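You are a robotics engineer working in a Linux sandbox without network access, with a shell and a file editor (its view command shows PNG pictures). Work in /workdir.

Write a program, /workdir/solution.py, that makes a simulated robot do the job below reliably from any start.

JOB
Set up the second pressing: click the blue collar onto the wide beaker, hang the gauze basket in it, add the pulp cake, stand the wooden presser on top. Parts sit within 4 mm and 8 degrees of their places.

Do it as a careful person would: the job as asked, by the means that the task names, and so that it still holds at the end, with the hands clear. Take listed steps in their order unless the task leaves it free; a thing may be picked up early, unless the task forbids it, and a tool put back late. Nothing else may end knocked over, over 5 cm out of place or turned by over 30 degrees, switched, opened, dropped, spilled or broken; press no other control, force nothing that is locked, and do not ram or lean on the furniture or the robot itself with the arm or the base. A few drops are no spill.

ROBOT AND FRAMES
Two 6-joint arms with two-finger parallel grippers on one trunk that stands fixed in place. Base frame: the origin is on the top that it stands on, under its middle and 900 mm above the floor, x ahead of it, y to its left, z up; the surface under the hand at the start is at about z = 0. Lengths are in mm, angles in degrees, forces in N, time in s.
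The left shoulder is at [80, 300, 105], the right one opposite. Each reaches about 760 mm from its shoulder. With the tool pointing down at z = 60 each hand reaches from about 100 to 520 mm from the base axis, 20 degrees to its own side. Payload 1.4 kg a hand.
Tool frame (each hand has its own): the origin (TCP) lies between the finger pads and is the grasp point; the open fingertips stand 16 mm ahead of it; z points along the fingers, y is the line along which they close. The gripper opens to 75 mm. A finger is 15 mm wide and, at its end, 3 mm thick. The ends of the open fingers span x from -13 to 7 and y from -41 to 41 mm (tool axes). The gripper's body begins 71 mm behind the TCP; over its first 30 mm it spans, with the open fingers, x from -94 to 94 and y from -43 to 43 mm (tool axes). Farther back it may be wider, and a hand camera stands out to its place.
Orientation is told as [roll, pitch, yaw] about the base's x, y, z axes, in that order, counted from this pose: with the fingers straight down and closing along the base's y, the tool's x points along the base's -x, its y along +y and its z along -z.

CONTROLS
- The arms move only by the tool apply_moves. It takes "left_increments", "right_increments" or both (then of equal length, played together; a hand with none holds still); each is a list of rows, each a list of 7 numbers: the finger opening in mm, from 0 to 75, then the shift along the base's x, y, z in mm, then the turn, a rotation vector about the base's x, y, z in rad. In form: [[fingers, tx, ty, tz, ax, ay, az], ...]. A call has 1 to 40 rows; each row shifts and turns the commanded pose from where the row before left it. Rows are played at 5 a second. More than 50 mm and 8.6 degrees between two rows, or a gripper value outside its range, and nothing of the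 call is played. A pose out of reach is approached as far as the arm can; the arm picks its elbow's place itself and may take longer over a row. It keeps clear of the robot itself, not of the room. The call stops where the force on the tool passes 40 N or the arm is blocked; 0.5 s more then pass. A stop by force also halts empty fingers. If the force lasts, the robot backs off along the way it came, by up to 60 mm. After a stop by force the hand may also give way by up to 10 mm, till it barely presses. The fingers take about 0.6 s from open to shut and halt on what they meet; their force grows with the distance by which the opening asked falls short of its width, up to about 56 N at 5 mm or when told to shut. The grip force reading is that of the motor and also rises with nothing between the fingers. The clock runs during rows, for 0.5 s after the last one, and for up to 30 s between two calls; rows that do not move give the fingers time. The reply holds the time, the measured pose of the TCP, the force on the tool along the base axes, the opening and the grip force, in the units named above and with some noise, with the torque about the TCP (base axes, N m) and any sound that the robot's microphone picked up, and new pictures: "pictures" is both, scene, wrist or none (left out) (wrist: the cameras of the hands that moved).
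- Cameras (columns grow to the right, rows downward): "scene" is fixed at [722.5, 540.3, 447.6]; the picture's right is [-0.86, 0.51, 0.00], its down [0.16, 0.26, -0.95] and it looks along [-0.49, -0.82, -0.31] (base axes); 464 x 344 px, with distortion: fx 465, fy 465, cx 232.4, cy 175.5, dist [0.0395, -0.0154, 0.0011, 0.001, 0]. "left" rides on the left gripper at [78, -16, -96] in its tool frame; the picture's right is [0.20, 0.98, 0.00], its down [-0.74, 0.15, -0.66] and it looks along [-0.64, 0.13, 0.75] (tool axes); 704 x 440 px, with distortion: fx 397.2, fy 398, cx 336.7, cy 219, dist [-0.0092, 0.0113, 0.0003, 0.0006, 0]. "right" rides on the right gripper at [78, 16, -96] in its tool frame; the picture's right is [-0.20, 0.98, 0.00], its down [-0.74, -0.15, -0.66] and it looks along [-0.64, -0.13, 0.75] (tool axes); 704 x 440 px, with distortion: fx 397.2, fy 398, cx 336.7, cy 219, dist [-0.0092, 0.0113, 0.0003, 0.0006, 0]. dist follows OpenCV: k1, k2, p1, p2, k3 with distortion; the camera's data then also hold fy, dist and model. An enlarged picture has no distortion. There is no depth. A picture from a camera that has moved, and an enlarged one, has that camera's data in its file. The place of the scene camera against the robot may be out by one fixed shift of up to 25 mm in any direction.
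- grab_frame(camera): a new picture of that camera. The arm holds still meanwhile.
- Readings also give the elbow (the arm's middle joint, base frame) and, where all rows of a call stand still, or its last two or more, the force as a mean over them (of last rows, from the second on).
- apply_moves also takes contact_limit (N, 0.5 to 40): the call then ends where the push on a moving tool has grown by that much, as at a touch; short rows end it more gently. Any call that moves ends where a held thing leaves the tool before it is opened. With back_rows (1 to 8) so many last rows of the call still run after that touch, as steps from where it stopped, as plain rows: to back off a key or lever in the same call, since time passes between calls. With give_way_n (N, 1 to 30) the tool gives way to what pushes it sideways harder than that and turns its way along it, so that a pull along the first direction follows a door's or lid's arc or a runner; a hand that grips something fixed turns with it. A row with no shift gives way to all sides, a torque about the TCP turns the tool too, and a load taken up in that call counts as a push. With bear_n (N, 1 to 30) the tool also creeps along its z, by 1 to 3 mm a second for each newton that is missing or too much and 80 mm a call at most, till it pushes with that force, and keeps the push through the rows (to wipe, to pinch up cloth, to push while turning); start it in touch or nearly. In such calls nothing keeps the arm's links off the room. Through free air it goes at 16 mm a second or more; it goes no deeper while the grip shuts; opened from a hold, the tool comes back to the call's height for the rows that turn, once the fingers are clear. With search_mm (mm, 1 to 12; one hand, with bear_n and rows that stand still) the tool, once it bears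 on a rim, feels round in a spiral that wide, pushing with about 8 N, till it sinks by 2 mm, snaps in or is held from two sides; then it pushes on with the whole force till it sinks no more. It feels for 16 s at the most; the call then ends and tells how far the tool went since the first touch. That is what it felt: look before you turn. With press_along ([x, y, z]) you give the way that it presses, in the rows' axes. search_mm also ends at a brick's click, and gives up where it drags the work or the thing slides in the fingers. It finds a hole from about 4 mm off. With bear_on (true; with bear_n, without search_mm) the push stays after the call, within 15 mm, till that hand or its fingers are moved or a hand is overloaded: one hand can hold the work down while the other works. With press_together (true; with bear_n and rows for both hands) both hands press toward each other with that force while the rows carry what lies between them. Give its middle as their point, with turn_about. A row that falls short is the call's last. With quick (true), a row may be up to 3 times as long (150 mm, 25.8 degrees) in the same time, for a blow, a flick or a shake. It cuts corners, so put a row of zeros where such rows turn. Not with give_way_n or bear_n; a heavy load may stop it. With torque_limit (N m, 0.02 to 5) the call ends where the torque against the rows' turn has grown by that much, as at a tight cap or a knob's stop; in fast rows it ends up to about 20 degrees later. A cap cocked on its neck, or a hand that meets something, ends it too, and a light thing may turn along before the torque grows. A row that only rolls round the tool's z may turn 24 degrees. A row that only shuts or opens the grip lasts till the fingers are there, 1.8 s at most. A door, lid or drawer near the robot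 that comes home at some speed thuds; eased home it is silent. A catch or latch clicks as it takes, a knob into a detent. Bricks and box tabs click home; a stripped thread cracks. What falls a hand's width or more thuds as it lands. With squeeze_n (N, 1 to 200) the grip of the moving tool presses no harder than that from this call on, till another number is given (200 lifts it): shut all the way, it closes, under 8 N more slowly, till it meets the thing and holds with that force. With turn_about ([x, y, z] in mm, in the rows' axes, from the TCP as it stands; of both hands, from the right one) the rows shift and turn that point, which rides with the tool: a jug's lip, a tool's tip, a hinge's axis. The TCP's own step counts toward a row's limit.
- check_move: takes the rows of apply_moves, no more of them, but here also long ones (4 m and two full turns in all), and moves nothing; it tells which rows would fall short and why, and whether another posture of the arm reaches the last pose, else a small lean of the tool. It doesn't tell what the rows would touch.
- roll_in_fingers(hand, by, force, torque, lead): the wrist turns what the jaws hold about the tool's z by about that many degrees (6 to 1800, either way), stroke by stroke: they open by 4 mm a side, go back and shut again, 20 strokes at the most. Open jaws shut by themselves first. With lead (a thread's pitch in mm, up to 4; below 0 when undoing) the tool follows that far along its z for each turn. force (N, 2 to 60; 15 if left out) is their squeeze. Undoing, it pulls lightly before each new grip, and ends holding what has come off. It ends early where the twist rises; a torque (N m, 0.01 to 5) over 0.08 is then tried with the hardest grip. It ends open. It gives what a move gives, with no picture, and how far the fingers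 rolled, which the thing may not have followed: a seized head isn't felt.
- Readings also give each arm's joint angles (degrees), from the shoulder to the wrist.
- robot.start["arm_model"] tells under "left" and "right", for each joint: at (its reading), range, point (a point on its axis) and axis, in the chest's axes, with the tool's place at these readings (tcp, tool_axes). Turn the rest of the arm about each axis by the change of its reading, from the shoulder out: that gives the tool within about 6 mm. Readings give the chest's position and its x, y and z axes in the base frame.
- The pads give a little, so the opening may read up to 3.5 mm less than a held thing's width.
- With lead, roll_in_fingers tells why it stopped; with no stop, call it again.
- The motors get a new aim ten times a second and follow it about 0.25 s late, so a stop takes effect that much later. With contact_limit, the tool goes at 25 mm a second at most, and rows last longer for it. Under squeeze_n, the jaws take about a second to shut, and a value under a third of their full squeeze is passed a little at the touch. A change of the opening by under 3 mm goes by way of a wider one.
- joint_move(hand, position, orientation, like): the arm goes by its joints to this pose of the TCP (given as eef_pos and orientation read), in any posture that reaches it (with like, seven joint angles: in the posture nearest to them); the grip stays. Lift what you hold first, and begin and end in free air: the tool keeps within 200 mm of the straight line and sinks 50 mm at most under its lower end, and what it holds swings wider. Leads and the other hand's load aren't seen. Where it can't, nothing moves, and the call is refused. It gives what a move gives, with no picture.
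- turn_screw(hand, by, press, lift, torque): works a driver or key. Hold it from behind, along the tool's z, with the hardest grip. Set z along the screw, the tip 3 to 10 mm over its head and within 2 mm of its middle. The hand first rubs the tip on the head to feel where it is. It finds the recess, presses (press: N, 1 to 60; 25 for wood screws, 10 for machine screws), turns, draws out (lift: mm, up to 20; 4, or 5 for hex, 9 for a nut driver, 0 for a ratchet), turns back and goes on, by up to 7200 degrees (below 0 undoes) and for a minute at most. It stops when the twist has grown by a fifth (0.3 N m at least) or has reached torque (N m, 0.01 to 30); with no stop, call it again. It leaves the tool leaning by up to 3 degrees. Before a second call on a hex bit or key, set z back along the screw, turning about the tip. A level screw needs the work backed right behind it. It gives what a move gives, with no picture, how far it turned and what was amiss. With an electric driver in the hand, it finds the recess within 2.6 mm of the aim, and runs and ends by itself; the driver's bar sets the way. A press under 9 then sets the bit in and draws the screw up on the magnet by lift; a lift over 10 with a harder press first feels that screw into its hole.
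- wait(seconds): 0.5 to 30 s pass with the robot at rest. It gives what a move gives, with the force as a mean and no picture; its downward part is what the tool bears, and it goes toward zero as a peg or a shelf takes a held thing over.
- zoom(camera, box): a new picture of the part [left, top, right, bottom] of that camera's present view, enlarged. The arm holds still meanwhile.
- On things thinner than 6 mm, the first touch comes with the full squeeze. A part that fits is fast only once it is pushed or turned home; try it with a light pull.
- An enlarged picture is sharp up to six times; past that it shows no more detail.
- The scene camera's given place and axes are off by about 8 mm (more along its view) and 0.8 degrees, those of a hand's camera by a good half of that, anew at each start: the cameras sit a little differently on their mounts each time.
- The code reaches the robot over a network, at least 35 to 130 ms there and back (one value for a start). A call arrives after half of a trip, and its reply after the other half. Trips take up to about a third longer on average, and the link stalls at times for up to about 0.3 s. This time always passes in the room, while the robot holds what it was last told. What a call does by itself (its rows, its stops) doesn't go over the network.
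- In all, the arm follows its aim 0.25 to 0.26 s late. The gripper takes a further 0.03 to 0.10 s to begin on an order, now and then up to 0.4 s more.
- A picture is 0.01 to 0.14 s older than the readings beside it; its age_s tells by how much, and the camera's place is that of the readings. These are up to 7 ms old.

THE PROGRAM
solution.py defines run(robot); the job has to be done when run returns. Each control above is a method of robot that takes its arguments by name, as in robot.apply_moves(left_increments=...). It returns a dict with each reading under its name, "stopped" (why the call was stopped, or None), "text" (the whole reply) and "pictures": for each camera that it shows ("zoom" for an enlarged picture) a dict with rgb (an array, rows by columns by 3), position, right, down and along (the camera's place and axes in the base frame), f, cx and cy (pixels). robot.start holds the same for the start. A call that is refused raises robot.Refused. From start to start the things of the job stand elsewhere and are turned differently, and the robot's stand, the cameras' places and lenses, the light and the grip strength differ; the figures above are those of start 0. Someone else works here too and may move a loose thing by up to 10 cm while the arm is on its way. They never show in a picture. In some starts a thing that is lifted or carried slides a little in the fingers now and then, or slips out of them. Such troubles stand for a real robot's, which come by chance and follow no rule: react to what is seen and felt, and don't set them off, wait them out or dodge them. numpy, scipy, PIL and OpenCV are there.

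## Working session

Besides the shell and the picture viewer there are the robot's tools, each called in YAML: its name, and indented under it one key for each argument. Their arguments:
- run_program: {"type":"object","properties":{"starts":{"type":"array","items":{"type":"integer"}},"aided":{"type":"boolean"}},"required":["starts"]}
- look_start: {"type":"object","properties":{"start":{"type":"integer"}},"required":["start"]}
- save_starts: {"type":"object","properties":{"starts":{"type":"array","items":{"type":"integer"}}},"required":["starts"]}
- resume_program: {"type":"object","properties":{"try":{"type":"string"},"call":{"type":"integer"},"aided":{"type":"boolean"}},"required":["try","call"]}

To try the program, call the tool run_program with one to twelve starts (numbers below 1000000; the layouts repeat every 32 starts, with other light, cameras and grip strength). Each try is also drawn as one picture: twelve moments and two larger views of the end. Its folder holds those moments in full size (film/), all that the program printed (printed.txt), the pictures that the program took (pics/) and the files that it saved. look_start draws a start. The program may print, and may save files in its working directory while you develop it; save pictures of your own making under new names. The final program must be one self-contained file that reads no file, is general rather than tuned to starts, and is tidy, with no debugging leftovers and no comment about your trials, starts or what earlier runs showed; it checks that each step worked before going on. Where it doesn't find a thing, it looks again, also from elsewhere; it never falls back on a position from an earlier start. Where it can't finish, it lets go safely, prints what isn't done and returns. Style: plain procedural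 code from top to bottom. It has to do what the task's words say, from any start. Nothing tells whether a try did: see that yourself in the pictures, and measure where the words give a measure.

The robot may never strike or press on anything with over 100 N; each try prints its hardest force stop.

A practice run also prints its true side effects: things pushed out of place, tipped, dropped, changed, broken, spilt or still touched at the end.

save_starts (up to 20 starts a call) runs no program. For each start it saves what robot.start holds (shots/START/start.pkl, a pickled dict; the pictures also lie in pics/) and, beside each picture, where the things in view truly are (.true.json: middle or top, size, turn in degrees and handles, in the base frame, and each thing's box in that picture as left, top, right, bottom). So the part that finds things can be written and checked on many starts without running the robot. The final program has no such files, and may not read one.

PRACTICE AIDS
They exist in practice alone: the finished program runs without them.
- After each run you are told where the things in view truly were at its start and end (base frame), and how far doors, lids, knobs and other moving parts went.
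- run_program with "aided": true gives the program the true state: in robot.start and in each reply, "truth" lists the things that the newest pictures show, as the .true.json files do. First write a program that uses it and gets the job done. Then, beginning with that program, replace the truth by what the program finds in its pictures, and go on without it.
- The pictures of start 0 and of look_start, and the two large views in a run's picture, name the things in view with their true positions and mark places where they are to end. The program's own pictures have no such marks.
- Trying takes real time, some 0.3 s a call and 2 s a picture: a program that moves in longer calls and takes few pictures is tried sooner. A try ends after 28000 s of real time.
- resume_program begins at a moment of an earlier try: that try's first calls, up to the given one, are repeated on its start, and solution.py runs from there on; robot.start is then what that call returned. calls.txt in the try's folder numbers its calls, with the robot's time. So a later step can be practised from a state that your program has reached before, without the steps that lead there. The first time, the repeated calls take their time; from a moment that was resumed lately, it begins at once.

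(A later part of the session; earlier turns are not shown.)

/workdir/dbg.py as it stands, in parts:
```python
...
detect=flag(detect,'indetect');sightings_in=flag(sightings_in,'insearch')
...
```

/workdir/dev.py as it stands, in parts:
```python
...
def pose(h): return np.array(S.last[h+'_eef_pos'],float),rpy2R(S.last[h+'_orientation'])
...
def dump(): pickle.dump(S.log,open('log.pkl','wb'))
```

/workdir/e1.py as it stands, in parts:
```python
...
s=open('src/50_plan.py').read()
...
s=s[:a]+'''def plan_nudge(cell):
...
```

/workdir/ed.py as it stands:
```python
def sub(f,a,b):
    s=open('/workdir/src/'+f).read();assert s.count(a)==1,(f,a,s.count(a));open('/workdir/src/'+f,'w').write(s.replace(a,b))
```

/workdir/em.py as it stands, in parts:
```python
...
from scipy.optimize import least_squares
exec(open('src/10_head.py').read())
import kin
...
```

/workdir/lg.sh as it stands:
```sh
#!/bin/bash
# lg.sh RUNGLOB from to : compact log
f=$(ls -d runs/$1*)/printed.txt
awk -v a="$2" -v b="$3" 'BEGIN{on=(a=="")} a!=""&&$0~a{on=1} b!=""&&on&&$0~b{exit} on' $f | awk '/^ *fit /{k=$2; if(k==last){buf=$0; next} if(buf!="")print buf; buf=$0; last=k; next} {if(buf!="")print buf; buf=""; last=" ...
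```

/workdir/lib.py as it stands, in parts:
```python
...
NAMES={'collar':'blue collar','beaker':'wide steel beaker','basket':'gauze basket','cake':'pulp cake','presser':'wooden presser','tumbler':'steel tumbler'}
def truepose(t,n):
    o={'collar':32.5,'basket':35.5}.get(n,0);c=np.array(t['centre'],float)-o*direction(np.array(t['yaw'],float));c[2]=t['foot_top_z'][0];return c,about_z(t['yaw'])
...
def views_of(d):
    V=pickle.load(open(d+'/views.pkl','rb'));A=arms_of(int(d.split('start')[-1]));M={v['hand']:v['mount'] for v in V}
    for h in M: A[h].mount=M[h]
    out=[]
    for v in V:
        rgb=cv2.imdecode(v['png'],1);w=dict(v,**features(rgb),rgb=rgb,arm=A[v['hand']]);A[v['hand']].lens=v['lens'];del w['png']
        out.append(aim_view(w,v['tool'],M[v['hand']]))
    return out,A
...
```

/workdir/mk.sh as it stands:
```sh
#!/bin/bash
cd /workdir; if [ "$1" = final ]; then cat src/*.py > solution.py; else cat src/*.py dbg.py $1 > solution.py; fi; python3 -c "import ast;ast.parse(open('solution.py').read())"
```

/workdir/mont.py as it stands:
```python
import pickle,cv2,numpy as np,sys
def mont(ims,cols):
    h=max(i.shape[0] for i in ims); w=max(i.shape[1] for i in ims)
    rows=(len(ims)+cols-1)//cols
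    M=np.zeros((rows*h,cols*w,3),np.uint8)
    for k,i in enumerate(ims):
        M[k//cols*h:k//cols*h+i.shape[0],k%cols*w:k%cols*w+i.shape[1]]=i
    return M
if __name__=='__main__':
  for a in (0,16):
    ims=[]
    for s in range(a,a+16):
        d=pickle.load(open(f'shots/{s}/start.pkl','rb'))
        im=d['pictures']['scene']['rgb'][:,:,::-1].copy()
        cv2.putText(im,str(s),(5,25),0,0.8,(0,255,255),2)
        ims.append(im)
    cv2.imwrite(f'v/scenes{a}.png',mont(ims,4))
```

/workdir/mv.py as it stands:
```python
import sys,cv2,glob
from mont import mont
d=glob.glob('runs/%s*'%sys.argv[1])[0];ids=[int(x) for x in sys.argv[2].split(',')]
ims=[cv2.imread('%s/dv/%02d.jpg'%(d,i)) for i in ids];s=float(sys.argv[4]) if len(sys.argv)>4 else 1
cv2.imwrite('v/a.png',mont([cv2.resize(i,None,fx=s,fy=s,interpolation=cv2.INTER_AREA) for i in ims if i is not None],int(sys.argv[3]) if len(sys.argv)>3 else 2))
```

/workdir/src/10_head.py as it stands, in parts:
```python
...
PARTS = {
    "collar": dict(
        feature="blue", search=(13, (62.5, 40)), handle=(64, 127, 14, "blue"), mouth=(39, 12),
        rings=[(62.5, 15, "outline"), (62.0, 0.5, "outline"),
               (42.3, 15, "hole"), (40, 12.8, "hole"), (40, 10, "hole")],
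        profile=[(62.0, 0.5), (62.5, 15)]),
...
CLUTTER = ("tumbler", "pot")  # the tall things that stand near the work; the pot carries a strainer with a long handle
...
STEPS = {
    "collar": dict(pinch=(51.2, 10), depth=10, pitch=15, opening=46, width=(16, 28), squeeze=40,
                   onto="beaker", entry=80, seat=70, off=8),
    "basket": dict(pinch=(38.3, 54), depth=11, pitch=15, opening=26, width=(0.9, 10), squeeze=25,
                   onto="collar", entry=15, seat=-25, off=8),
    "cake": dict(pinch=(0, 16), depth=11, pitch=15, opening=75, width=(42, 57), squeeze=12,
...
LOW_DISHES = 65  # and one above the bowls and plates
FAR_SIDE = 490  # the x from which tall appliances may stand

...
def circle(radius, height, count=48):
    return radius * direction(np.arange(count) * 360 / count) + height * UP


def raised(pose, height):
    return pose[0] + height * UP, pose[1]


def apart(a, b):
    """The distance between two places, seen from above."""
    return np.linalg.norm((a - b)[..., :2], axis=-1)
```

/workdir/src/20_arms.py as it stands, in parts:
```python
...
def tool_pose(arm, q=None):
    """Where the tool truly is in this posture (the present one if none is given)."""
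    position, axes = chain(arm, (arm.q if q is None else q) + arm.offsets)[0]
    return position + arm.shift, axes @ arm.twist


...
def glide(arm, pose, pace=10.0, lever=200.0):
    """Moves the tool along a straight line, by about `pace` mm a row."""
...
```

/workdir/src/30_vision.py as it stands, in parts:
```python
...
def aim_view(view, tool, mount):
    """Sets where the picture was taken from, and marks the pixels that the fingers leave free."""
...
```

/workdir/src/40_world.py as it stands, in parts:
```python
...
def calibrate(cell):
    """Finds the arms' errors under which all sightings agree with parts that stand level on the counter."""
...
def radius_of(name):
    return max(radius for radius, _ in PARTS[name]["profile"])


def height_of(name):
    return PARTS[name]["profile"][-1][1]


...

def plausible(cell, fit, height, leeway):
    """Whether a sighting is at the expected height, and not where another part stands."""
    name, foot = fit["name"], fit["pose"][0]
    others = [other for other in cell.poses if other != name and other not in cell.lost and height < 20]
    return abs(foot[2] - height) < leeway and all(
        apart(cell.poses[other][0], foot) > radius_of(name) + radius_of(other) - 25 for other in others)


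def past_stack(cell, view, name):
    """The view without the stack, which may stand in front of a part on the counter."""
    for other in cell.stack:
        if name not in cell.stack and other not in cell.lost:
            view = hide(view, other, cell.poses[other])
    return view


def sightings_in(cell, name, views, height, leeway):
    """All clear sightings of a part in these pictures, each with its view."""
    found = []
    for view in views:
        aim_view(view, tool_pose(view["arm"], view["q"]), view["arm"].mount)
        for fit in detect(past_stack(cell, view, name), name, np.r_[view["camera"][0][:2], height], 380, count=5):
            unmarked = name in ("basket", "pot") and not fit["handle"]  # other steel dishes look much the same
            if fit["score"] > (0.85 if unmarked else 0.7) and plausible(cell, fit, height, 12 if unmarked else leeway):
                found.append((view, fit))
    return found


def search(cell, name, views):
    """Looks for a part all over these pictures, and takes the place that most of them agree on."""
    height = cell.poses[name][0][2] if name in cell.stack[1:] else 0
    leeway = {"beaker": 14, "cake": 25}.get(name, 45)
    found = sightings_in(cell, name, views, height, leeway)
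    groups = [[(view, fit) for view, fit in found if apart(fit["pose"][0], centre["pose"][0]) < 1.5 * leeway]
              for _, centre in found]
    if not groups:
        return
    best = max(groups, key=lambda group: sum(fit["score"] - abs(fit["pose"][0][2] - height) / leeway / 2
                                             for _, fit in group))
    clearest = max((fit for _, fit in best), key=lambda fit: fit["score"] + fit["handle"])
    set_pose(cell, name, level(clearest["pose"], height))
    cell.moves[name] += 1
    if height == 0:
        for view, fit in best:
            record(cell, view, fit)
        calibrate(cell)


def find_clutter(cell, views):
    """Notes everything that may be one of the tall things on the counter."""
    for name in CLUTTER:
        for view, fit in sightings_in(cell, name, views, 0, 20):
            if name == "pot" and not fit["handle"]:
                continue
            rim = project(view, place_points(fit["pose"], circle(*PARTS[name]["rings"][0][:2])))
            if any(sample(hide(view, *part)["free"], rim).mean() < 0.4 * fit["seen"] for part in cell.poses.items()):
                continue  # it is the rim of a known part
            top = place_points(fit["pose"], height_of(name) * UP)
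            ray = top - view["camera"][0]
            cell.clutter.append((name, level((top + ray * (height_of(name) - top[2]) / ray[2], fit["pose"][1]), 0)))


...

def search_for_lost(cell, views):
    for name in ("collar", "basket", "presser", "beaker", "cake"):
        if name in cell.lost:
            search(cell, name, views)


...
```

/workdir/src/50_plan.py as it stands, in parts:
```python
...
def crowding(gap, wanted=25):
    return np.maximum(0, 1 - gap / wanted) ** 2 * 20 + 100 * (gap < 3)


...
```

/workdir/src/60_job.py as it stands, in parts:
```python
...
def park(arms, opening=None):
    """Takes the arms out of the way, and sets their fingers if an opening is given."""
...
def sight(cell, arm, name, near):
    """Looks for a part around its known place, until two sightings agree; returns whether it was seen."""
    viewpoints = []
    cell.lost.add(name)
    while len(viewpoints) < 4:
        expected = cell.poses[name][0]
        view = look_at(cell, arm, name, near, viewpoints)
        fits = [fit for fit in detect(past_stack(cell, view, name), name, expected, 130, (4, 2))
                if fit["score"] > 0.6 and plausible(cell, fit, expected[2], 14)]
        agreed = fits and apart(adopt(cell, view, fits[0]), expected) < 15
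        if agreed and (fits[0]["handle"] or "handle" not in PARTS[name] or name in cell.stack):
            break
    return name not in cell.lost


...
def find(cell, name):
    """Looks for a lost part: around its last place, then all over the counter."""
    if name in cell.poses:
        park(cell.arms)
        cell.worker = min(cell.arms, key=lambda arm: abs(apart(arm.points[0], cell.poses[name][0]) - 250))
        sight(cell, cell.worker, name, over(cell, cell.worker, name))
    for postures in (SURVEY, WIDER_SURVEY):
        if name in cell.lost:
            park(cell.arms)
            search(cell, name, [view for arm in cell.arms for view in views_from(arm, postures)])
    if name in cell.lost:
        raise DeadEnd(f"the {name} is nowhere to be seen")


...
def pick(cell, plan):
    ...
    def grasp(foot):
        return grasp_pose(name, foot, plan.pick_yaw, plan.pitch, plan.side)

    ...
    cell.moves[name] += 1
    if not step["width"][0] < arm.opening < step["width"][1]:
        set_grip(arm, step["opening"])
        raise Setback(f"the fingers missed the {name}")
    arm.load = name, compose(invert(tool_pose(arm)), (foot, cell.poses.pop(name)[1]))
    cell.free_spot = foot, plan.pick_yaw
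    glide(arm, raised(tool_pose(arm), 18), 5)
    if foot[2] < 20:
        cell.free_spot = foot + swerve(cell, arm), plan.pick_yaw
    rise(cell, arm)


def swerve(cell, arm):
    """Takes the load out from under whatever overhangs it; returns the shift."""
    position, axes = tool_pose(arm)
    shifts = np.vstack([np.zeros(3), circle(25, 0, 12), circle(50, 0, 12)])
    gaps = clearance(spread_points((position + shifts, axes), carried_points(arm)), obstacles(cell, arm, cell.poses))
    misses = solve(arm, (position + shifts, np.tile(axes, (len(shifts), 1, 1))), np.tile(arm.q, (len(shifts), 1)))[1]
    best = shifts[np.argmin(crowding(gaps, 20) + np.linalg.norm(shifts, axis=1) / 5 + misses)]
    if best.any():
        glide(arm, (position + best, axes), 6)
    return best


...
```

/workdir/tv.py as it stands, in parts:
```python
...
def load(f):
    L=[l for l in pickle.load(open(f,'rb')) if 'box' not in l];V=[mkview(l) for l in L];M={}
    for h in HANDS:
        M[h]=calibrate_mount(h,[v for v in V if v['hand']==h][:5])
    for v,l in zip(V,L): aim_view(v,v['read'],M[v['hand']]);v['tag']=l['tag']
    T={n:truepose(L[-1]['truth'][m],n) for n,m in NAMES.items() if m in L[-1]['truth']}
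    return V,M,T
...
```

View /workdir/v/a.png

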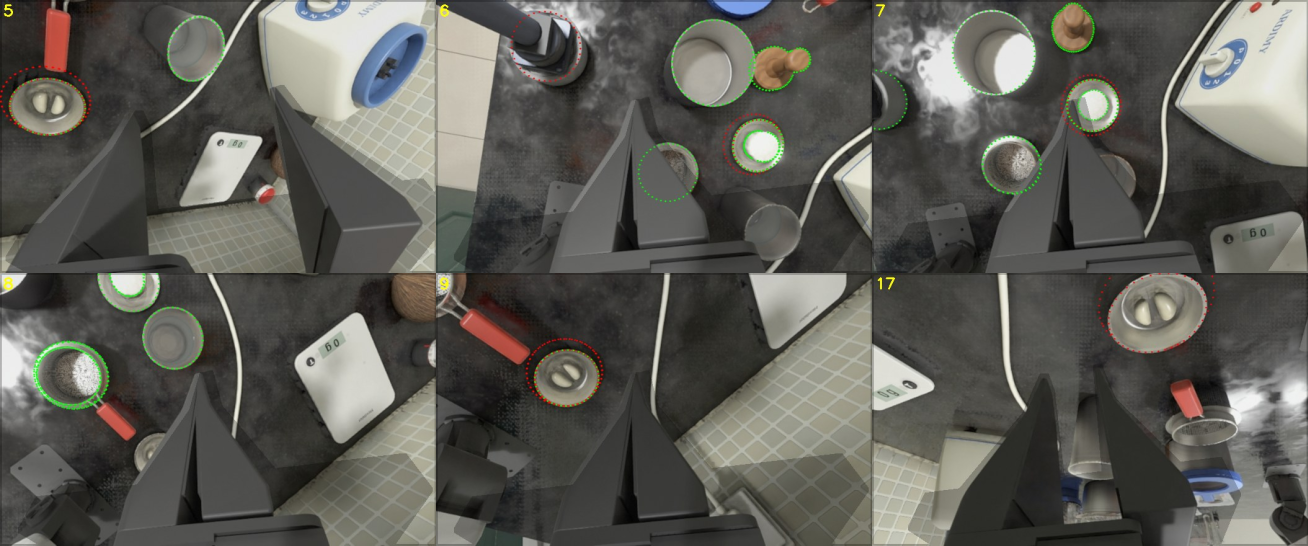

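```bash
cd /workdir && cat > s1.py <<'E'
from lib import *
import lib
from multiprocessing import Pool
cv2.setNumThreads(1)
def job(d):
    try: V,A=views_of(d)
    except Exception as e: return None
    if len(V)<10 or V[0]['id']!=0: return None
    T={}
    for v in V[:10][::-1]: T.update(v['truth'])
    if not T: return None
    V=V[:10]
    cell=SimpleNamespace(arms=list(A.values()),poses={},clutter=[],stack=["beaker"],lost={"beaker",*STEPS},sightings=[],moves=dict.fromkeys(PARTS,0))
    out=[]
    def cands(name,stage):
        for v in V:
            aim_view(v,tool_pose(v['arm'],v['q']),v['arm'].mount)
            for f in detect(past_stack(cell,v,name),name,np.r_[v['camera'][0][:2],0],380,count=5):
                if f['score']>.7 and NAMES[name] in T:
                    e=apart(f['pose'][0],truepose(T[NAMES[name]],name)[0])
                    out.append((d,name,stage,v['id'],e,f['pose'][0][2],f['support'],f['seen'],f['handle'],f['score'],f['pose'][0][:2],sum(s['arm'] is v['arm'] for s in cell.sightings)))
    search(cell,'collar',V);search(cell,'presser',V)
    cands('beaker',1);cands('basket',1)
    search(cell,'beaker',V);search(cell,'cake',V);cands('basket',2)
    return out
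if __name__=='__main__':
    ds=[d for r in('034','030','029','028') for d in sorted(glob.glob('runs/%s_*'%r))]
    with Pool(2,maxtasksperchild=1) as p: R=[r for r in p.map(job,ds,1) if r]
    pickle.dump(R,open('s1.pkl','wb'))
E
time OMP_NUM_THREADS=1 python3 s1.py; cat > s2.py <<'E'
import pickle,numpy as np
np.set_printoptions(precision=2,suppress=True,linewidth=200)
R=sum(pickle.load(open('s1.pkl','rb')),[])
print(len({r[0] for r in R}),'runs')
for name,st in(('beaker',1),('basket',1),('basket',2)):
    X=[r for r in R if r[1]==name and r[2]==st]
    t=[r for r in X if r[4]<35];f=[r for r in X if r[4]>=35]
    print(name,st,'true',len(t),'z pct',np.percentile([r[5] for r in t],[0,2,10,50,90,98,100]),'sup',np.percentile([r[6] for r in t],[0,5,25,50]))
    for r in f:
        if abs(r[5])<(30 if name=='beaker' else 45) and (r[8] or r[9]>(.7 if name=='beaker' else .85)): print('   false',r[0][5:],r[3],np.array(r[4:10],float),r[10],r[11])
E
python3 s2.py | head -70
```

```text
30 runs
beaker 1 true 116 z pct [-15.76  -9.69  -6.87  -4.12  -1.82  -1.33   2.24] sup [0.91 1.   1.   1.  ]
   false 034_start193 3 [216.37 -29.72   0.96   1.     0.     0.96] [245.44 230.66] 5
   false 034_start197 3 [212.08 -28.4    0.96   1.     0.     0.96] [214.68 226.66] 5
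   false 034_start197 4 [212.22 -29.5    0.86   0.58   0.     0.76] [218.87 227.02] 5
   false 034_start198 3 [163.67 -29.68   0.96   1.     0.     0.96] [267.03 173.94] 4
   false 034_start199 3 [210.27 -28.75   0.95   1.     0.     0.95] [239.65 224.95] 5
   false 034_start202 3 [171.34 -29.33   0.91   1.     0.     0.91] [213.89 185.76] 5
   false 034_start218 3 [150.89 -28.02   1.     0.88   0.     1.  ] [226.8  257.78] 5
   false 030_start149 0 [677.19   0.42   0.99   1.     0.     0.99] [459.51 351.39] 2
   false 030_start149 3 [681.54   8.15   0.95   1.     0.     0.95] [473.1  350.94] 2
   false 030_start149 3 [695.42  27.11   1.     0.57   0.     0.87] [623.52 287.  ] 2
   false 030_start164 2 [157.18 -29.51   0.92   0.73   0.     0.92] [247.51 120.97] 5
   false 030_start172 4 [661.06  -1.15   0.86   1.     0.     0.86] [472.14 529.51] 5
   false 030_start175 3 [190.86 -29.08   0.86   1.     0.     0.86] [331.24 175.52] 4
   false 030_start186 3 [150.14 -28.4    0.97   0.93   0.     0.97] [228.18 256.51] 5
   false 029_start139 3 [172.6  -29.61   0.95   0.73   0.     0.95] [224.89 287.57] 5
   false 029_start146 0 [686.96   2.41   1.     1.     0.     1.  ] [454.11 363.68] 0
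   false 029_start146 3 [691.9    9.23   0.95   1.     0.     0.95] [466.31 364.56] 0
   false 029_start146 3 [736.6    7.98   0.94   0.5    0.     0.75] [638.72 326.46] 0
   false 029_start146 4 [695.09  12.4    0.89   0.56   0.     0.77] [468.29 367.24] 0
   false 029_start152 3 [158.86 -29.98   0.96   1.     0.     0.96] [254.74 221.6 ] 5
   false 029_start162 2 [204.51 -27.76   1.     0.42   0.     0.72] [206.15 218.33] 5
   false 029_start162 3 [215.03 -29.62   0.85   1.     0.     0.85] [204.33 228.73] 5
   false 029_start163 3 [184.27 -29.97   0.97   1.     0.     0.97] [269.87 244.45] 6
   false 029_start176 3 [215.03 -29.93   0.94   0.62   0.     0.86] [262.39 277.26] 6
   false 028_start128 0 [675.42   2.96   1.     1.     0.     1.  ] [462.31 348.47] 2
   false 028_start128 2 [202.66 -27.39   1.     0.51   0.     0.81] [209.86 -83.15] 2
   false 028_start128 3 [682.15  10.45   1.     1.     0.     1.  ] [477.09 350.04] 2
   false 028_start128 4 [681.46  -0.69   0.9    0.49   0.     0.71] [469.83 352.11] 2
   false 028_start128 7 [188.83 -28.45   0.89   1.     0.     0.89] [210.04 -97.03] 6
   false 028_start128 8 [181.37 -29.11   0.97   1.     0.     0.97] [ 207.37 -104.8 ] 6
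   false 028_start139 3 [171.64 -29.62   0.95   0.73   0.     0.95] [224.49 286.6 ] 5
   false 028_start146 0 [686.93   2.63   1.     1.     0.     1.  ] [454.1  363.65] 0
   false 028_start146 3 [692.7    9.58   0.94   1.     0.     0.94] [467.68 364.91] 0
   false 028_start146 3 [738.56   7.99   0.9    0.51   0.     0.73] [641.01 327.29] 0
   false 028_start146 4 [692.87  13.55   0.89   0.55   0.     0.76] [466.21 365.63] 0
   false 028_start147 0 [676.44   0.31   0.99   1.     0.     0.99] [461.24 349.96] 2
   false 028_start147 2 [230.42 -29.16   0.92   0.6    0.     0.82] [155.54 -66.27] 2
   false 028_start147 3 [680.79   8.11   0.95   1.     0.     0.95] [475.02 349.4 ] 2
   false 028_start147 3 [720.34   5.52   1.     0.43   0.     0.73] [647.45 300.62] 2
   false 028_start147 7 [217.3  -20.15   0.79   1.     0.     0.79] [163.18 -77.59] 7
   false 028_start149 0 [676.94  -1.1    1.     1.     0.     1.  ] [459.74 351.04] 2
   false 028_start149 3 [681.78   6.67   0.92   1.     0.     0.92] [472.35 351.49] 2
   false 028_start149 3 [695.68  26.47   1.     0.59   0.     0.89] [622.56 287.97] 2
   false 028_start149 4 [681.31  -1.99   0.88   0.5    0.     0.71] [467.11 352.97] 2
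   false 028_start158 2 [178.65 -28.42   0.74   1.     0.     0.74] [191.63  89.91] 2
   false 028_start158 3 [188.38 -29.37   0.95   0.75   0.     0.95] [188.4   99.17] 2
   false 028_start158 6 [171.42 -29.84   0.93   0.56   0.     0.8 ] [174.64  77.9 ] 3
   false 028_start41 2 [170.7  -28.57   1.     1.     0.     1.  ] [152.18 -32.06] 2
   false 028_start41 3 [669.7    9.86   0.89   1.     0.     0.89] [473.91 437.91] 2
   false 028_start41 4 [671.45  -0.29   0.84   1.     0.     0.84] [470.59 441.09] 2
basket 1 true 66 z pct [-14.42 -11.83  -7.74  -3.44  -0.61   5.27  38.88] sup [0.56 0.76 0.86 0.91]
   false 034_start193 8 [191.87 -12.38   0.66   0.78   1.     0.86] [ 222.74 -315.67] 2
   false 034_start193 9 [194.01 -19.04   0.65   1.     1.     0.85] [ 218.71 -318.63] 2
   false 034_start198 5 [177.34 -17.34   0.62   0.96   1.     0.82] [ 217.54 -324.45] 2
   false 034_start198 9 [180.62 -19.07   0.64   1.     1.     0.84] [ 219.9  -327.54] 2
   false 034_start199 5 [179.5  -18.02   0.68   1.     1.     0.88] [ 217.56 -319.16] 2
   false 034_start199 8 [181.11 -14.06   0.68   0.64   1.     0.84] [ 225.43 -320.17] 2
   false 034_start199 9 [182.29 -20.11   0.66   1.     1.     0.86] [ 219.55 -321.83] 2
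   false 030_start164 5 [204.75 -16.77   0.6    1.     1.     0.8 ] [ 214.31 -370.59] 2
   false 029_start162 5 [197.94 -16.51   0.7    0.74   1.     0.9 ] [ 215.59 -321.01] 2
   false 028_start158 5 [172.18 -18.04   0.64   0.73   1.     0.84] [ 220.02 -415.54] 3
   false 028_start158 9 [173.76 -14.65   0.63   0.71   1.     0.83] [ 230.4  -418.06] 3
   false 028_start41 5 [179.61 -11.2    0.63   0.51   1.     0.71] [ 221.74 -498.01] 4
basket 2 true 69 z pct [-16.94 -14.63  -4.42  -0.83   1.33   3.26  13.26] sup [0.56 0.76 0.86 0.9 ]
   false 034_start193 8 [195.14 -11.09   0.65   0.78   1.     0.85] [ 222.86 -318.99] 5
   false 034_start193 9 [197.24 -17.27   0.65   1.     1.     0.85] [ 220.21 -321.64] 5
   false 034_start198 5 [173.84 -14.63   0.6    0.96   1.     0.8 ] [ 218.41 -320.87] 7
   false 034_start198 9 [179.24 -16.05   0.62   1.     1.     0.82] [ 223.89 -325.76] 7
real	7m47.968s
user	15m5.897s
sys	0m10.559s
```

```bash
cd /workdir && python3 s2.py | tail -n +70 | head -20; python3 - <<'E'
import pickle,numpy as np
np.set_printoptions(precision=2,suppress=True,linewidth=200)
for run in pickle.load(open('/workdir/s1.pkl','rb')):
    b=[r for r in run if r[1]=='beaker' and abs(r[5])<14];k=[r for r in run if r[1]=='basket' and r[2]==2]
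    sc=lambda X,l:round(sum(r[9]-abs(r[5])/l/2 for r in X),2)
    print(run[0][0][5:],'beaker',sc([r for r in b if r[4]<35],14),sc([r for r in b if r[4]>=35],14),'basket true',[(r[3],round(r[6],2),int(r[8]),round(r[5])) for r in k if r[4]<35],'false',[(r[3],round(r[6],2),int(r[8]),round(r[5])) for r in k if r[4]>=35 and (r[8] or (r[9]>.85 and abs(r[5])<12))])
E
python3 mv.py 030_start149 0,3,4,7 2 0.8
```

```text
   false 034_start198 9 [179.24 -16.05   0.62   1.     1.     0.82] [ 223.89 -325.76] 7
   false 034_start199 5 [179.94 -16.65   0.67   1.     1.     0.87] [ 218.85 -319.52] 6
   false 034_start199 8 [183.31 -13.25   0.7    0.64   1.     0.86] [ 225.43 -322.38] 6
   false 034_start199 9 [184.62 -18.2    0.66   1.     1.     0.86] [ 222.99 -323.91] 6
   false 030_start164 5 [202.08 -14.33   0.63   1.     1.     0.83] [ 216.63 -367.92] 7
   false 029_start162 5 [196.07 -15.52   0.7    0.74   1.     0.9 ] [ 217.65 -318.99] 5
   false 028_start158 5 [172.72 -14.38   0.64   0.73   1.     0.84] [ 216.81 -415.68] 8
   false 028_start158 9 [173.38 -11.23   0.65   0.71   1.     0.85] [ 227.47 -417.48] 8
034_start193 beaker 3.48 0 basket true [(7, np.float32(0.94), 1, 1), (8, np.float32(0.95), 1, -2)] false [(8, np.float32(0.65), 1, -11), (9, np.float32(0.65), 1, -17)]
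034_start197 beaker 3.52 0 basket true [(7, np.float32(0.9), 1, 1), (8, np.float32(0.99), 1, -1)] false []
034_start198 beaker 3.37 0 basket true [(7, np.float32(0.86), 0, 1), (8, np.float32(0.94), 1, -2)] false [(5, np.float32(0.6), 1, -15), (9, np.float32(0.62), 1, -16)]
034_start199 beaker 3.41 0 basket true [(7, np.float32(0.86), 1, -1), (8, np.float32(0.96), 1, -2)] false [(5, np.float32(0.67), 1, -17), (8, np.float32(0.7), 1, -13), (9, np.float32(0.66), 1, -18)]
034_start200 beaker 3.24 0 basket true [(7, np.float32(0.85), 1, 1), (8, np.float32(0.95), 1, -1)] false []
034_start202 beaker 3.35 0 basket true [(7, np.float32(0.91), 1, 2), (8, np.float32(0.95), 1, -3)] false []
034_start206 beaker 3.37 0 basket true [(7, np.float32(0.86), 1, 1), (8, np.float32(0.92), 1, -1)] false []
034_start218 beaker 2.52 0 basket true [(1, np.float32(0.79), 0, 0), (2, np.float32(0.86), 1, 2), (6, np.float32(0.9), 0, 0), (7, np.float32(0.89), 1, 0)] false []
030_start149 beaker 2.66 1.63 basket true [] false []
030_start164 beaker 3.26 0 basket true [(8, np.float32(0.93), 1, -1)] false [(5, np.float32(0.63), 1, -14)]
030_start172 beaker 2.92 0.82 basket true [(5, np.float32(0.83), 1, 1), (7, np.float32(0.94), 0, -1), (8, np.float32(0.92), 1, 1), (9, np.float32(0.94), 1, -1)] false []
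030_start175 beaker 3.51 0 basket true [(6, np.float32(0.85), 0, 0), (7, np.float32(0.88), 1, 2)] false []
030_start182 beaker 3.54 0 basket true [(6, np.float32(0.71), 1, -13), (7, np.float32(0.89), 1, 0), (8, np.float32(1.0), 0, -4)] false []
030_start186 beaker 2.91 0 basket true [(1, np.float32(0.88), 0, 0), (2, np.float32(0.93), 1, 1), (6, np.float32(0.89), 0, 0), (7, np.float32(0.86), 1, -1)] false []
030_start188 beaker 2.38 0 basket true [(6, np.float32(0.8), 1, 4), (7, np.float32(0.84), 0, 1), (8, np.float32(0.97), 0, -5)] false []
029_start139 beaker 2.71 0 basket true [(6, np.float32(0.82), 1, -15), (7, np.float32(0.87), 1, 0), (8, np.float32(0.98), 0, -3)] false []
029_start146 beaker 2.28 2.33 basket true [(5, np.float32(1.0), 0, -6), (9, np.float32(0.98), 0, 0)] false []
029_start152 beaker 3.71 0 basket true [(6, np.float32(0.81), 0, -3), (7, np.float32(0.87), 1, -1), (8, np.float32(0.95), 1, -4)] false []
029_start162 beaker 3.47 0 basket true [(7, np.float32(0.95), 1, 0), (8, np.float32(0.96), 1, -3)] false [(5, np.float32(0.7), 1, -16)]
029_start163 beaker 3.48 0 basket true [(2, np.float32(0.94), 0, 0), (6, np.float32(0.73), 0, -4), (7, np.float32(0.91), 1, 0), (8, np.float32(0.94), 1, -4)] false []
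029_start173 beaker 3.43 0 basket true [(7, np.float32(0.9), 1, 2), (8, np.float32(0.91), 0, -1)] false []
029_start176 beaker 3.92 0 basket true [(7, np.float32(0.88), 1, 1), (8, np.float32(0.92), 0, -1)] false []
028_start128 beaker 2.55 2.21 basket true [(5, np.float32(0.98), 1, -5), (5, np.float32(0.56), 1, 13), (9, np.float32(0.93), 0, 0)] false []
028_start139 beaker 2.72 0 basket true [(6, np.float32(0.87), 1, -17), (6, np.float32(0.75), 1, -2), (7, np.float32(0.87), 1, 0), (8, np.float32(0.97), 0, -4)] false []
028_start146 beaker 2.4 2.23 basket true [(5, np.float32(1.0), 0, -5), (9, np.float32(0.98), 0, 1)] false []
028_start147 beaker 2.32 2.17 basket true [] false []
028_start149 beaker 2.57 2.28 basket true [] false []
028_start152 beaker 3.81 0 basket true [(6, np.float32(0.82), 0, -2), (7, np.float32(0.87), 1, -2), (8, np.float32(0.95), 1, -4)] false []
028_start158 beaker 3.51 0 basket true [(5, np.float32(0.83), 1, -3), (9, np.float32(0.89), 1, -2)] false [(5, np.float32(0.64), 1, -14), (9, np.float32(0.65), 1, -11)]
028_start41 beaker 2.11 1.37 basket true [(5, np.float32(0.85), 1, -3), (9, np.float32(0.91), 1, -3)] false []
```

View /workdir/v/a.png

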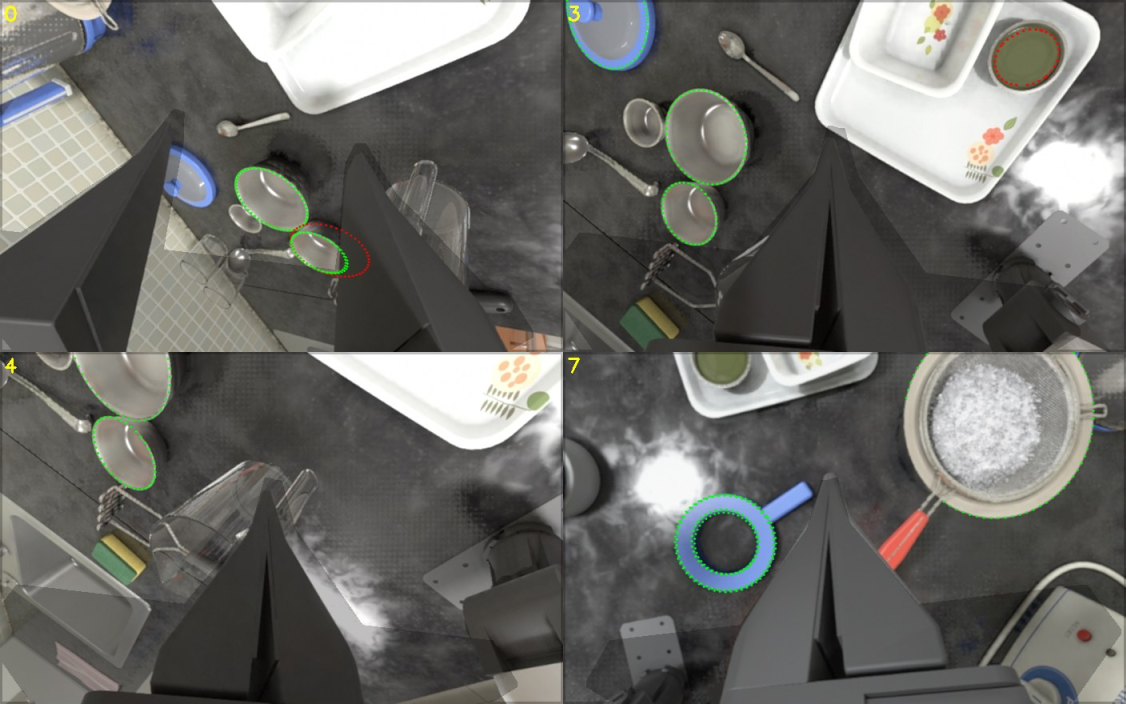

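```bash
cd /workdir && ./lg.sh 034_start218 "" "do_step basket" | grep -v "^ [HW]" | cut -c1-165 | head -60; python3 - <<'E'
import pickle
for v in pickle.load(open('/workdir/runs/034_start218/views.pkl','rb')):
    t=v['truth'].get('square bowl');print(v['id'],t and t['centre'],end='; ')
E
```

```text
> survey t 0
errors [0. 0.5 -1. 1.4 0.3 2.2 0. -0.4 -0. 0.4 -0.2 -1.2] [-0.3 0.5 -0.5 -0.1 -1.1 0.1 0. -0.2 -0. 0.6 0.2 -1.6]
collar [220.6 265.6 0. ] 86 3 err [0.7 1.1 0. ]
basket [152.9 -9.4 0. ] -94 3 err [0. 0.1 0. ]
presser [294.9 145.6 0. ] 0 3 err [-0.1 0.6 0. ]
beaker [178.3 114.4 0. ] 0 3 err [0.3 -0.6 0. ]
cake [302.6 38.5 0. ] 0 2 err [-0.4 -0.5 -2. ]
clutter tumbler [294.6 -88.6] 0; tumbler [71.9 16.3] 0; tumbler [296.2 -87.1] 0; tumbler [293.7 -86.4] 0; tumbler [295.2 -87.1] -0; pot [460.6 360.7] -140;
> do_step collar t 220
 > plan_transfer collar t 251
 plan left cost 63.3 side 1.0 pitch 22.0 pick_yaw -45.0 put_yaw -60.0
 > pick t 256
 > sight beaker t 256
 view 10 call 28 tcp [178.8 159.4 148. ] open 46.3 F [0.5, -0.2, 1.3] 0.1 collar [219.9 264.5 0. ] t0
 fit beaker seen 0.94 sup 0.84 [178.5 115.3 -0.4] tilt [0.8 -0.1] moved [0.2 0.8 -0.4] err [0.5 0.3 -0.4]
 > sight collar t 265
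 view 11 call 30 tcp [201.5 384.4 153.9] open 46.3 F [2.8, -1.4, 1.5] 0.1 collar [219.9 264.5 0. ] t0
 fit collar seen 1.0 sup 0.94 [219.9 266.9 -0.8] tilt [0.5 -0.2] moved [-1.2 1. -0.8] err [0. 2.4 -0.8]
 REBASE [0.6 1. -5.8]
 REBASE [0.6 -3. 3. ]
 view 12 call 33 tcp [254.6 302.2 49.3] open 46.3 F [-0.6, 1.3, 2.0] 0.1 collar [295.5 304.8 0. ] t0
 fit collar seen 0.78 sup 0.03 [223.9 265. 2.1] tilt [-0.4 0.7] moved [3.7 -1. 2.1] err [-71.6 -39.8 2.1]
Trying the collar again: the collar isn't under the hand.
 > find collar t 285
 > sight collar t 289
 view 13 call 37 tcp [161.8 248.1 149.7] open 46.3 F [1.4, 2.2, 1.1] 0.0 collar [295.5 304.8 0. ] t0
 fit collar seen 0.87 sup 0.8 [293.5 304.1 -2.3] tilt [0.8 0.1] moved [2. 0.1 -2.3] err [-2. -0.7 -2.3]
 view 14 call 39 tcp [220.1 296.4 148.7] open 46.3 F [-1.9, 2.0, -1.8] 0.0 collar [295.5 304.8 0. ] t0
 fit collar seen 0.97 sup 0.93 [295.8 304.6 -0.8] tilt [0.5 0.3] moved [1.8 0.1 -0.8] err [0.3 -0.2 -0.8]
 > plan_transfer collar t 307
 plan left cost 32.1 side 1.0 pitch 0.0 pick_yaw 60.0 put_yaw -90.0
 > pick t 310
 > sight beaker t 310
 view 15 call 42 tcp [204.4 152.1 145. ] open 46.3 F [0.6, 1.3, 1.3] 0.0 collar [295.5 304.8 0. ] t0
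 fit beaker seen 0.91 sup 0.92 [178.2 113.9 0.4] tilt [0.7 0.4] moved [-0.5 -0.7 0.4] err [0.2 -1.1 0.4]
 > sight collar t 319
 view 16 call 44 tcp [296.8 245.8 148.9] open 46.3 F [1.3, -0.4, 1.1] 0.1 collar [295.5 304.8 0. ] t0
 fit collar seen 0.96 sup 0.87 [295.8 304.8 -1. ] tilt [0.4 -0.1] moved [0.5 -0.3 -1. ] err [0.3 -0.1 -1. ]
 view 17 call 47 tcp [254.6 333.4 48.7] open 46.3 F [-0.3, -0.9, 1.9] 0.0 collar [295.5 304.8 0. ] t0
 fit collar seen 0.75 sup 0.9 [295.5 305. -1.8] tilt [0.7 -0.5] moved [-0.4 0.1 -1.8] err [0. 0.2 -1.8]
 SWERVE [-12.5 21.7 0. ]
 > put t 360
 view 18 call 58 tcp [229. 114.2 126.9] open 21.4 F [3.5, -1.8, 1.5] 34.4 collar [176.3 113.5 83. ] t9
 fit collar seen 0.58 sup 0.86 [178.4 115.1 106.5] tilt [0.7 -8.5] moved [0.9 0.1 -0.9] err [2.1 1.7 23.5]
 fit beaker seen 0.36 sup 0.99 [179.2 114.9 1.9] tilt [0.1 0.1] moved [0.3 0.3 1.9] err [1.2 -0.1 1.9]
 view 19 call 60 tcp [228.4 117.8 118.3] open 21.4 F [2.4, -2.0, 1.8] 34.6 collar [175.8 114.2 95. ] t1
 fit collar seen 0.58 sup 0.84 [178.3 115.1 97.4] tilt [-0.3 -0.2] moved [0.1 0.1 0.2] err [2.5 0.9 2.4]
 fit beaker seen 0.32 sup 0.97 [178.8 112.1 0. ] tilt [-0. 0.] moved [-0.1 -2.5 0. ] err [0.8 -2.9 0. ]
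 LINE collar True err [1.7 3.8 2.4] pre [1.6 1.3 2.4]
 TEXT heard: snap
 relax [-7.7 -13.3 -16. ] F [2.4, 4.0, 8.9]
 LOWER collar True rel [0.3 -0.5 0. ] est [1.4 2.7 0.6]
 > in_place collar t 417
 view 20 call 80 tcp [227.4 171.2 155.9] open 0.0 F [1.7, -1.8, 2.3] 21.5 collar [178.3 114.5 70. ] t0
 fit collar seen 1.0 sup 0.82 [179.9 115.2 71.1] tilt [0.2 0.6] moved [1. 0.6 1.1] err [1.7 0.7 1.1]
 SEAT collar [1. 0.6 1.1 0.2 0.5] true [0.3 -0.5 0. ] 0
0 [291.0, 517.0, 32.0]; 1 [291.0, 517.0, 32.0]; 2 [291.0, 517.0, 32.0]; 3 [291.0, 517.0, 32.0]; 4 [291.0, 517.0, 32.0]; 5 [291.0, 517.0, 32.0]; 6 [291.0, 517.0, 32.0]; 7 [291.0, 517.0, 32.0]; 8 [291.0, 517.0, 32.0]; 9 [291.0, 517.0, 32.0]; 10 [291.0, 517.0, 32.0]; 11 [291.0, 517.0, 32.0]; 12 [291.0, 517.0, 32.0]; 13 [291.0, 517.0, 32.0]; 14 [291.0, 517.0, 32.0]; 15 [291.0, 517.0, 32.0]; 16 [291.0, 517.0, 32.0]; 17 [291.0, 517.0, 32.0]; 18 [288.0, 531.0, 32.0]; 19 [288.0, 531.0, 32.0]; 20 [288.0, 531.0, 32.0]; 21 [288.0, 531.0, 32.0]; 22 [288.0, 531.0, 32.0]; 23 [288.0, 531.0, 32.0]; 24 [288.0, 531.0, 32.0]; 25 [288.0, 531.0, 32.0]; 26 [288.0, 531.0, 32.0]; 27 [288.0, 531.0, 32.0]; 28 [288.0, 531.0, 32.0]; 29 [288.0, 531.0, 32.0]; 30 [288.0, 531.0, 32.0]; 31 [288.0, 531.0, 32.0]; 32 [288.0, 531.0, 32.0]; 33 [288.0, 531.0, 32.0]; 34 [288.0, 531.0, 32.0]; 35 [288.0, 531.0, 32.0]; 36 [288.0, 531.0, 32.0]; 37 [288.0, 531.0, 32.0]; 38 [288.0, 531.0, 32.0]; 39 [288.0, 531.0, 32.0]; 
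```

```bash
cd /workdir && cat > e1.py <<'E'
from ed import sub
sub('40_world.py','''def plausible(cell, fit, height, leeway):
    """Whether a sighting is at the expected height, and not where another part stands."""
    name, foot = fit["name"], fit["pose"][0]
    others = [other for other in cell.poses if other != name and other not in cell.lost and height < 20]
    return abs(foot[2] - height) < leeway and all(
        apart(cell.poses[other][0], foot) > radius_of(name) + radius_of(other) - 25 for other in others)
''','''def convincing(cell, fit, height, leeway):
    """Whether a sighting is clear, at the expected height, and near the other parts but not where one stands."""
    name, foot, least = fit["name"], fit["pose"][0], 0.7
    others = {other: pose[0] for other, pose in cell.poses.items() if other != name and other not in cell.lost}
    if height < 20:
        if any(apart(place, foot) < radius_of(name) + radius_of(other) - 25 for other, place in others.items()):
            return False
        if others and name in (*STEPS, "beaker") and apart(np.mean([*others.values()], 0), foot) > WORK_RADIUS:
            return False
        if name == "basket":  # steel bowls look much the same, and its handle may point at one
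            least, leeway = (0.95, leeway) if fit["handle"] else (0.85, 12)
    return fit["score"] > least and abs(foot[2] - height) < leeway
''')
sub('40_world.py','''        for fit in detect(past_stack(cell, view, name), name, np.r_[view["camera"][0][:2], height], 380, count=5):
            unmarked = name in ("basket", "pot") and not fit["handle"]  # other steel dishes look much the same
            if fit["score"] > (0.85 if unmarked else 0.7) and plausible(cell, fit, height, 12 if unmarked else leeway):
                found.append((view, fit))
''','''        fits = detect(past_stack(cell, view, name), name, np.r_[view["camera"][0][:2], height], 380, count=5)
        found += [(view, fit) for fit in fits if convincing(cell, fit, height, leeway)]
''')
sub('40_world.py','''{"beaker": 14, "cake": 25}.get(name, 45)''','''{"beaker": 14, "cake": 25, "basket": 30}.get(name, 45)''')
sub('40_world.py','''sum(fit["score"] - abs(fit["pose"][0][2] - height) / leeway / 2
                                             for _, fit in group))''','''sum(fit["score"] - 0.4 - abs(fit["pose"][0][2] - height) / leeway / 3
                                             for _, fit in group))''')
sub('40_world.py','''("collar", "basket", "presser", "beaker", "cake")''','''("collar", "presser", "basket", "beaker", "cake")''')
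sub('10_head.py','''FAR_SIDE = 490''','''WORK_RADIUS = 450  # the parts of the job stand this close together
FAR_SIDE = 490''')
sub('60_job.py','''                if fit["score"] > 0.6 and plausible(cell, fit, expected[2], 14)]''','''                if convincing(cell, fit, expected[2], 14)
                or fit["score"] > 0.6 and np.linalg.norm(fit["pose"][0] - expected) < 20]''')
sub('60_job.py','''    if name in cell.poses:
        park(cell.arms)
        cell.worker''','''    cell.sightings = [sighting for sighting in cell.sightings if sighting["stand"][0] != name]  # they may be false
    calibrate(cell)
    if name in cell.poses:
        park(cell.arms)
        cell.worker''')
sub('60_job.py','''        cell.free_spot = foot + swerve(cell, arm), plan.pick_yaw
''','''        glide(arm, raised(grasp(foot), max(18, OVERHANG - height_of(name))), 10)
        cell.free_spot = foot + swerve(cell, arm), plan.pick_yaw
''')
sub('10_head.py','''WORK_RADIUS =''','''OVERHANG = 85  # and one under the strainer's handle
WORK_RADIUS =''')
sub('60_job.py','''np.vstack([np.zeros(3), circle(25, 0, 12), circle(50, 0, 12)])''','''np.vstack([np.zeros(3), *(circle(radius, 0, 12) for radius in (12, 24, 36, 50))])''')
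sub('60_job.py','''crowding(gaps, 20) + np''','''crowding(gaps, 15) + np''')
E
python3 e1.py; cat > s3.py <<'E'
from lib import *
import lib
from multiprocessing import Pool
cv2.setNumThreads(1)
def job(d):
    try: V,A=views_of(d)
    except Exception as e: return None
    if len(V)<10 or V[0]['id']!=0: return None
    T={}
    for v in V[:10][::-1]: T.update(v['truth'])
    if not T: return None
    V=V[:10]
    cell=SimpleNamespace(arms=list(A.values()),poses={},clutter=[],stack=["beaker"],lost={"beaker",*STEPS},sightings=[],moves=dict.fromkeys(PARTS,0))
    out=[d[5:]]
    old=sightings_in
    def si(cell,name,views,height,leeway):
        F=old(cell,name,views,height,leeway)
        if NAMES[name] not in T: out.append(f'{name} notruth {len(F)}');return F
        t=truepose(T[NAMES[name]],name)[0]
        ev=lambda X:sum(f['score']-.4-abs(f['pose'][0][2])/leeway/3 for _,f in X)
        bad=[x for x in F if apart(x[1]['pose'][0],t)>50];good=[x for x in F if apart(x[1]['pose'][0],t)<=50]
        out.append(f"{name} {len(good)}:{ev(good):.1f}"+''.join(f" FALSE(v{v['id']} {f['pose'][0]} {f['score']:.2f})" for v,f in bad))
        return F
    lib.sightings_in=si
    search_for_lost(cell,V)
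    out.append('err %.0f'%max(apart(p[0],truepose(T[NAMES[n]],n)[0]) for n,p in cell.poses.items()))
    return ' | '.join(out)
if __name__=='__main__':
    ds=[d for r in sys.argv[1:] for d in sorted(glob.glob('runs/%s_*'%r))]
    with Pool(2,maxtasksperchild=1) as p:
        for r in p.imap(job,ds,1):
            if r: print(r,flush=True)
E
time OMP_NUM_THREADS=1 python3 s3.py 034 030 029 028
```

```text
034_start193 | collar 3:1.8 | presser 4:1.7 | basket 2:1.4 | beaker 4:2.1 | cake 3:1.4 | err 4
034_start197 | collar 3:1.9 | presser 4:1.9 | basket 2:1.4 | beaker 4:2.1 | cake 3:1.4 | err 5
034_start198 | collar 2:1.1 | presser 4:1.8 | basket 1:0.7 | beaker 4:2.1 | cake 5:1.9 | err 3
034_start199 | collar 3:2.0 | presser 4:1.9 | basket 2:1.3 | beaker 4:2.1 | cake 4:1.7 FALSE(v8 [ 343.16441008 -186.96698882    6.39115093] 0.88) | err 3
034_start200 | collar 2:0.6 | presser 4:1.8 | basket 2:1.3 | beaker 4:2.0 | cake 3:1.4 | err 4
034_start202 | collar 3:1.5 | presser 4:1.6 | basket 2:1.4 | beaker 4:2.1 | cake 3:1.4 | err 2
034_start206 | collar 3:1.2 | presser 4:1.5 | basket 2:1.3 | beaker 4:2.1 | cake 3:1.4 | err 3
034_start218 | collar 3:1.9 | presser 2:0.8 | basket 3:1.7 | beaker 3:1.5 | cake 2:1.0 | err 1
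030_start149 | collar 4:2.0 | presser 2:1.0 | basket 0:0.0 | beaker 3:1.5 | cake 2:0.4 | err 4
030_start164 | collar 3:1.7 | presser 4:1.8 | basket 1:0.7 | beaker 4:2.1 | cake 4:1.1 | err 3
030_start172 | collar 3:1.3 | presser 4:1.6 | basket 2:1.2 | beaker 4:1.8 | cake 3:1.3 | err 4
030_start175 | collar 2:0.9 | presser 4:1.7 | basket 1:0.7 | beaker 4:2.1 | cake 2:0.9 | err 4
030_start182 | collar 3:1.4 | presser 4:2.1 | basket 2:1.2 | beaker 5:2.4 | cake 3:1.2 | err 3
030_start186 | collar 3:2.0 | presser 2:0.9 | basket 4:2.2 | beaker 4:1.5 | cake 3:1.3 | err 2
030_start188 | collar 3:1.7 | presser 2:0.8 | basket 2:0.9 | beaker 3:1.4 | cake 1:0.6 | err 2
029_start139 | collar 3:2.0 | presser 4:2.0 | basket 2:1.2 | beaker 3:1.6 | cake 1:0.6 | err 4
029_start146 | collar 4:2.1 | presser 2:1.1 | basket 1:0.5 | beaker 3:1.4 | cake 1:0.3 | err 7
029_start152 | collar 3:1.9 | presser 3:1.2 | basket 2:1.1 | beaker 5:2.2 | cake 4:1.7 | err 4
029_start162 | collar 3:1.7 | presser 4:1.7 | basket 2:1.4 | beaker 4:2.2 | cake 3:1.3 | err 3
029_start163 | collar 3:1.6 | presser 4:1.2 | basket 2:1.3 | beaker 5:2.0 | cake 2:1.1 FALSE(v8 [ 340.18619712 -139.99308304   23.38131228] 0.87) | err 3
029_start173 | collar 3:1.4 | presser 4:1.8 | basket 2:1.2 | beaker 4:2.1 | cake 3:1.3 | err 3
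029_start176 | collar 3:1.6 | presser 5:2.0 | basket 2:1.2 | beaker 5:2.3 | cake 2:1.1 | err 2
028_start128 | collar 5:3.1 | presser 3:1.3 | basket 2:1.1 | beaker 3:1.6 | cake 2:0.7 | err 5
028_start139 | collar 3:1.9 | presser 4:1.9 | basket 2:1.2 | beaker 3:1.6 | cake 1:0.6 | err 3
028_start146 | collar 3:1.7 | presser 2:1.0 | basket 1:0.6 | beaker 3:1.5 | cake 1:0.3 | err 7
028_start147 | collar 7:4.4 | presser 2:1.0 | basket 0:0.0 | beaker 3:1.3 | cake 2:0.7 | err 3
028_start149 | collar 4:2.1 | presser 2:0.9 | basket 0:0.0 | beaker 3:1.5 | cake 2:0.6 | err 5
028_start152 | collar 3:2.0 | presser 2:0.9 | basket 2:1.3 | beaker 5:2.2 | cake 4:1.8 | err 4
028_start158 | collar 3:1.5 | presser 2:1.0 | basket 2:1.2 | beaker 5:2.1 | cake 4:1.5 | err 4
028_start41 | collar 4:2.6 | presser 2:1.0 | basket 2:1.2 | beaker 3:1.2 | cake 2:0.8 | err 4
real	6m35.337s
user	12m43.714s
sys	0m11.470s
```

```bash
cd /workdir && cat > e1.py <<'E'
from ed import sub
sub('40_world.py','''        if name == "basket":  # steel''','''        if name == "cake" and any(apart(pose[0], foot) < 25 for _, pose in cell.clutter):  # the bottom of a tumbler
            return False
        if name == "basket":  # steel''')
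sub('40_world.py','''    for name in CLUTTER:
        for view''','''    cell.clutter = []
    for name in CLUTTER:
        for view''')
sub('40_world.py','''    for name in ("collar", "presser", "basket", "beaker", "cake"):
        if name in cell.lost:
            search(cell, name, views)
''','''    """Searches for the parts, the most distinct ones first: each one found helps to tell the next from its likes."""
    for name in ("collar", "presser", "basket", "beaker"):
        if name in cell.lost:
            search(cell, name, views)
    find_clutter(cell, views)
    if "cake" in cell.lost:
        search(cell, "cake", views)
''')
sub('40_world.py','''            search_for_lost(cell, views)
    find_clutter(cell, views)
''','''            search_for_lost(cell, views)
''')
E
python3 e1.py; grep -n "def convincing" -A18 src/40_world.py; ./mk.sh
```

```text
76:def convincing(cell, fit, height, leeway):
77-    """Whether a sighting is clear, at the expected height, and near the other parts but not where one stands."""
78-    name, foot, least = fit["name"], fit["pose"][0], 0.7
79-    others = {other: pose[0] for other, pose in cell.poses.items() if other != name and other not in cell.lost}
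80-    if height < 20:
81-        if any(apart(place, foot) < radius_of(name) + radius_of(other) - 25 for other, place in others.items()):
82-            return False
83-        if others and name in (*STEPS, "beaker") and apart(np.mean([*others.values()], 0), foot) > WORK_RADIUS:
84-            return False
85-        if name == "cake" and any(apart(pose[0], foot) < 25 for _, pose in cell.clutter):  # the bottom of a tumbler
86-            return False
87-        if name == "basket":  # steel bowls look much the same, and its handle may point at one
88-            least, leeway = (0.95, leeway) if fit["handle"] else (0.85, 12)
89-    return fit["score"] > least and abs(foot[2] - height) < leeway
90-
91-
92-def past_stack(cell, view, name):
93-    """The view without the stack, which may stand in front of a part on the counter."""
94-    for other in cell.stack:
```

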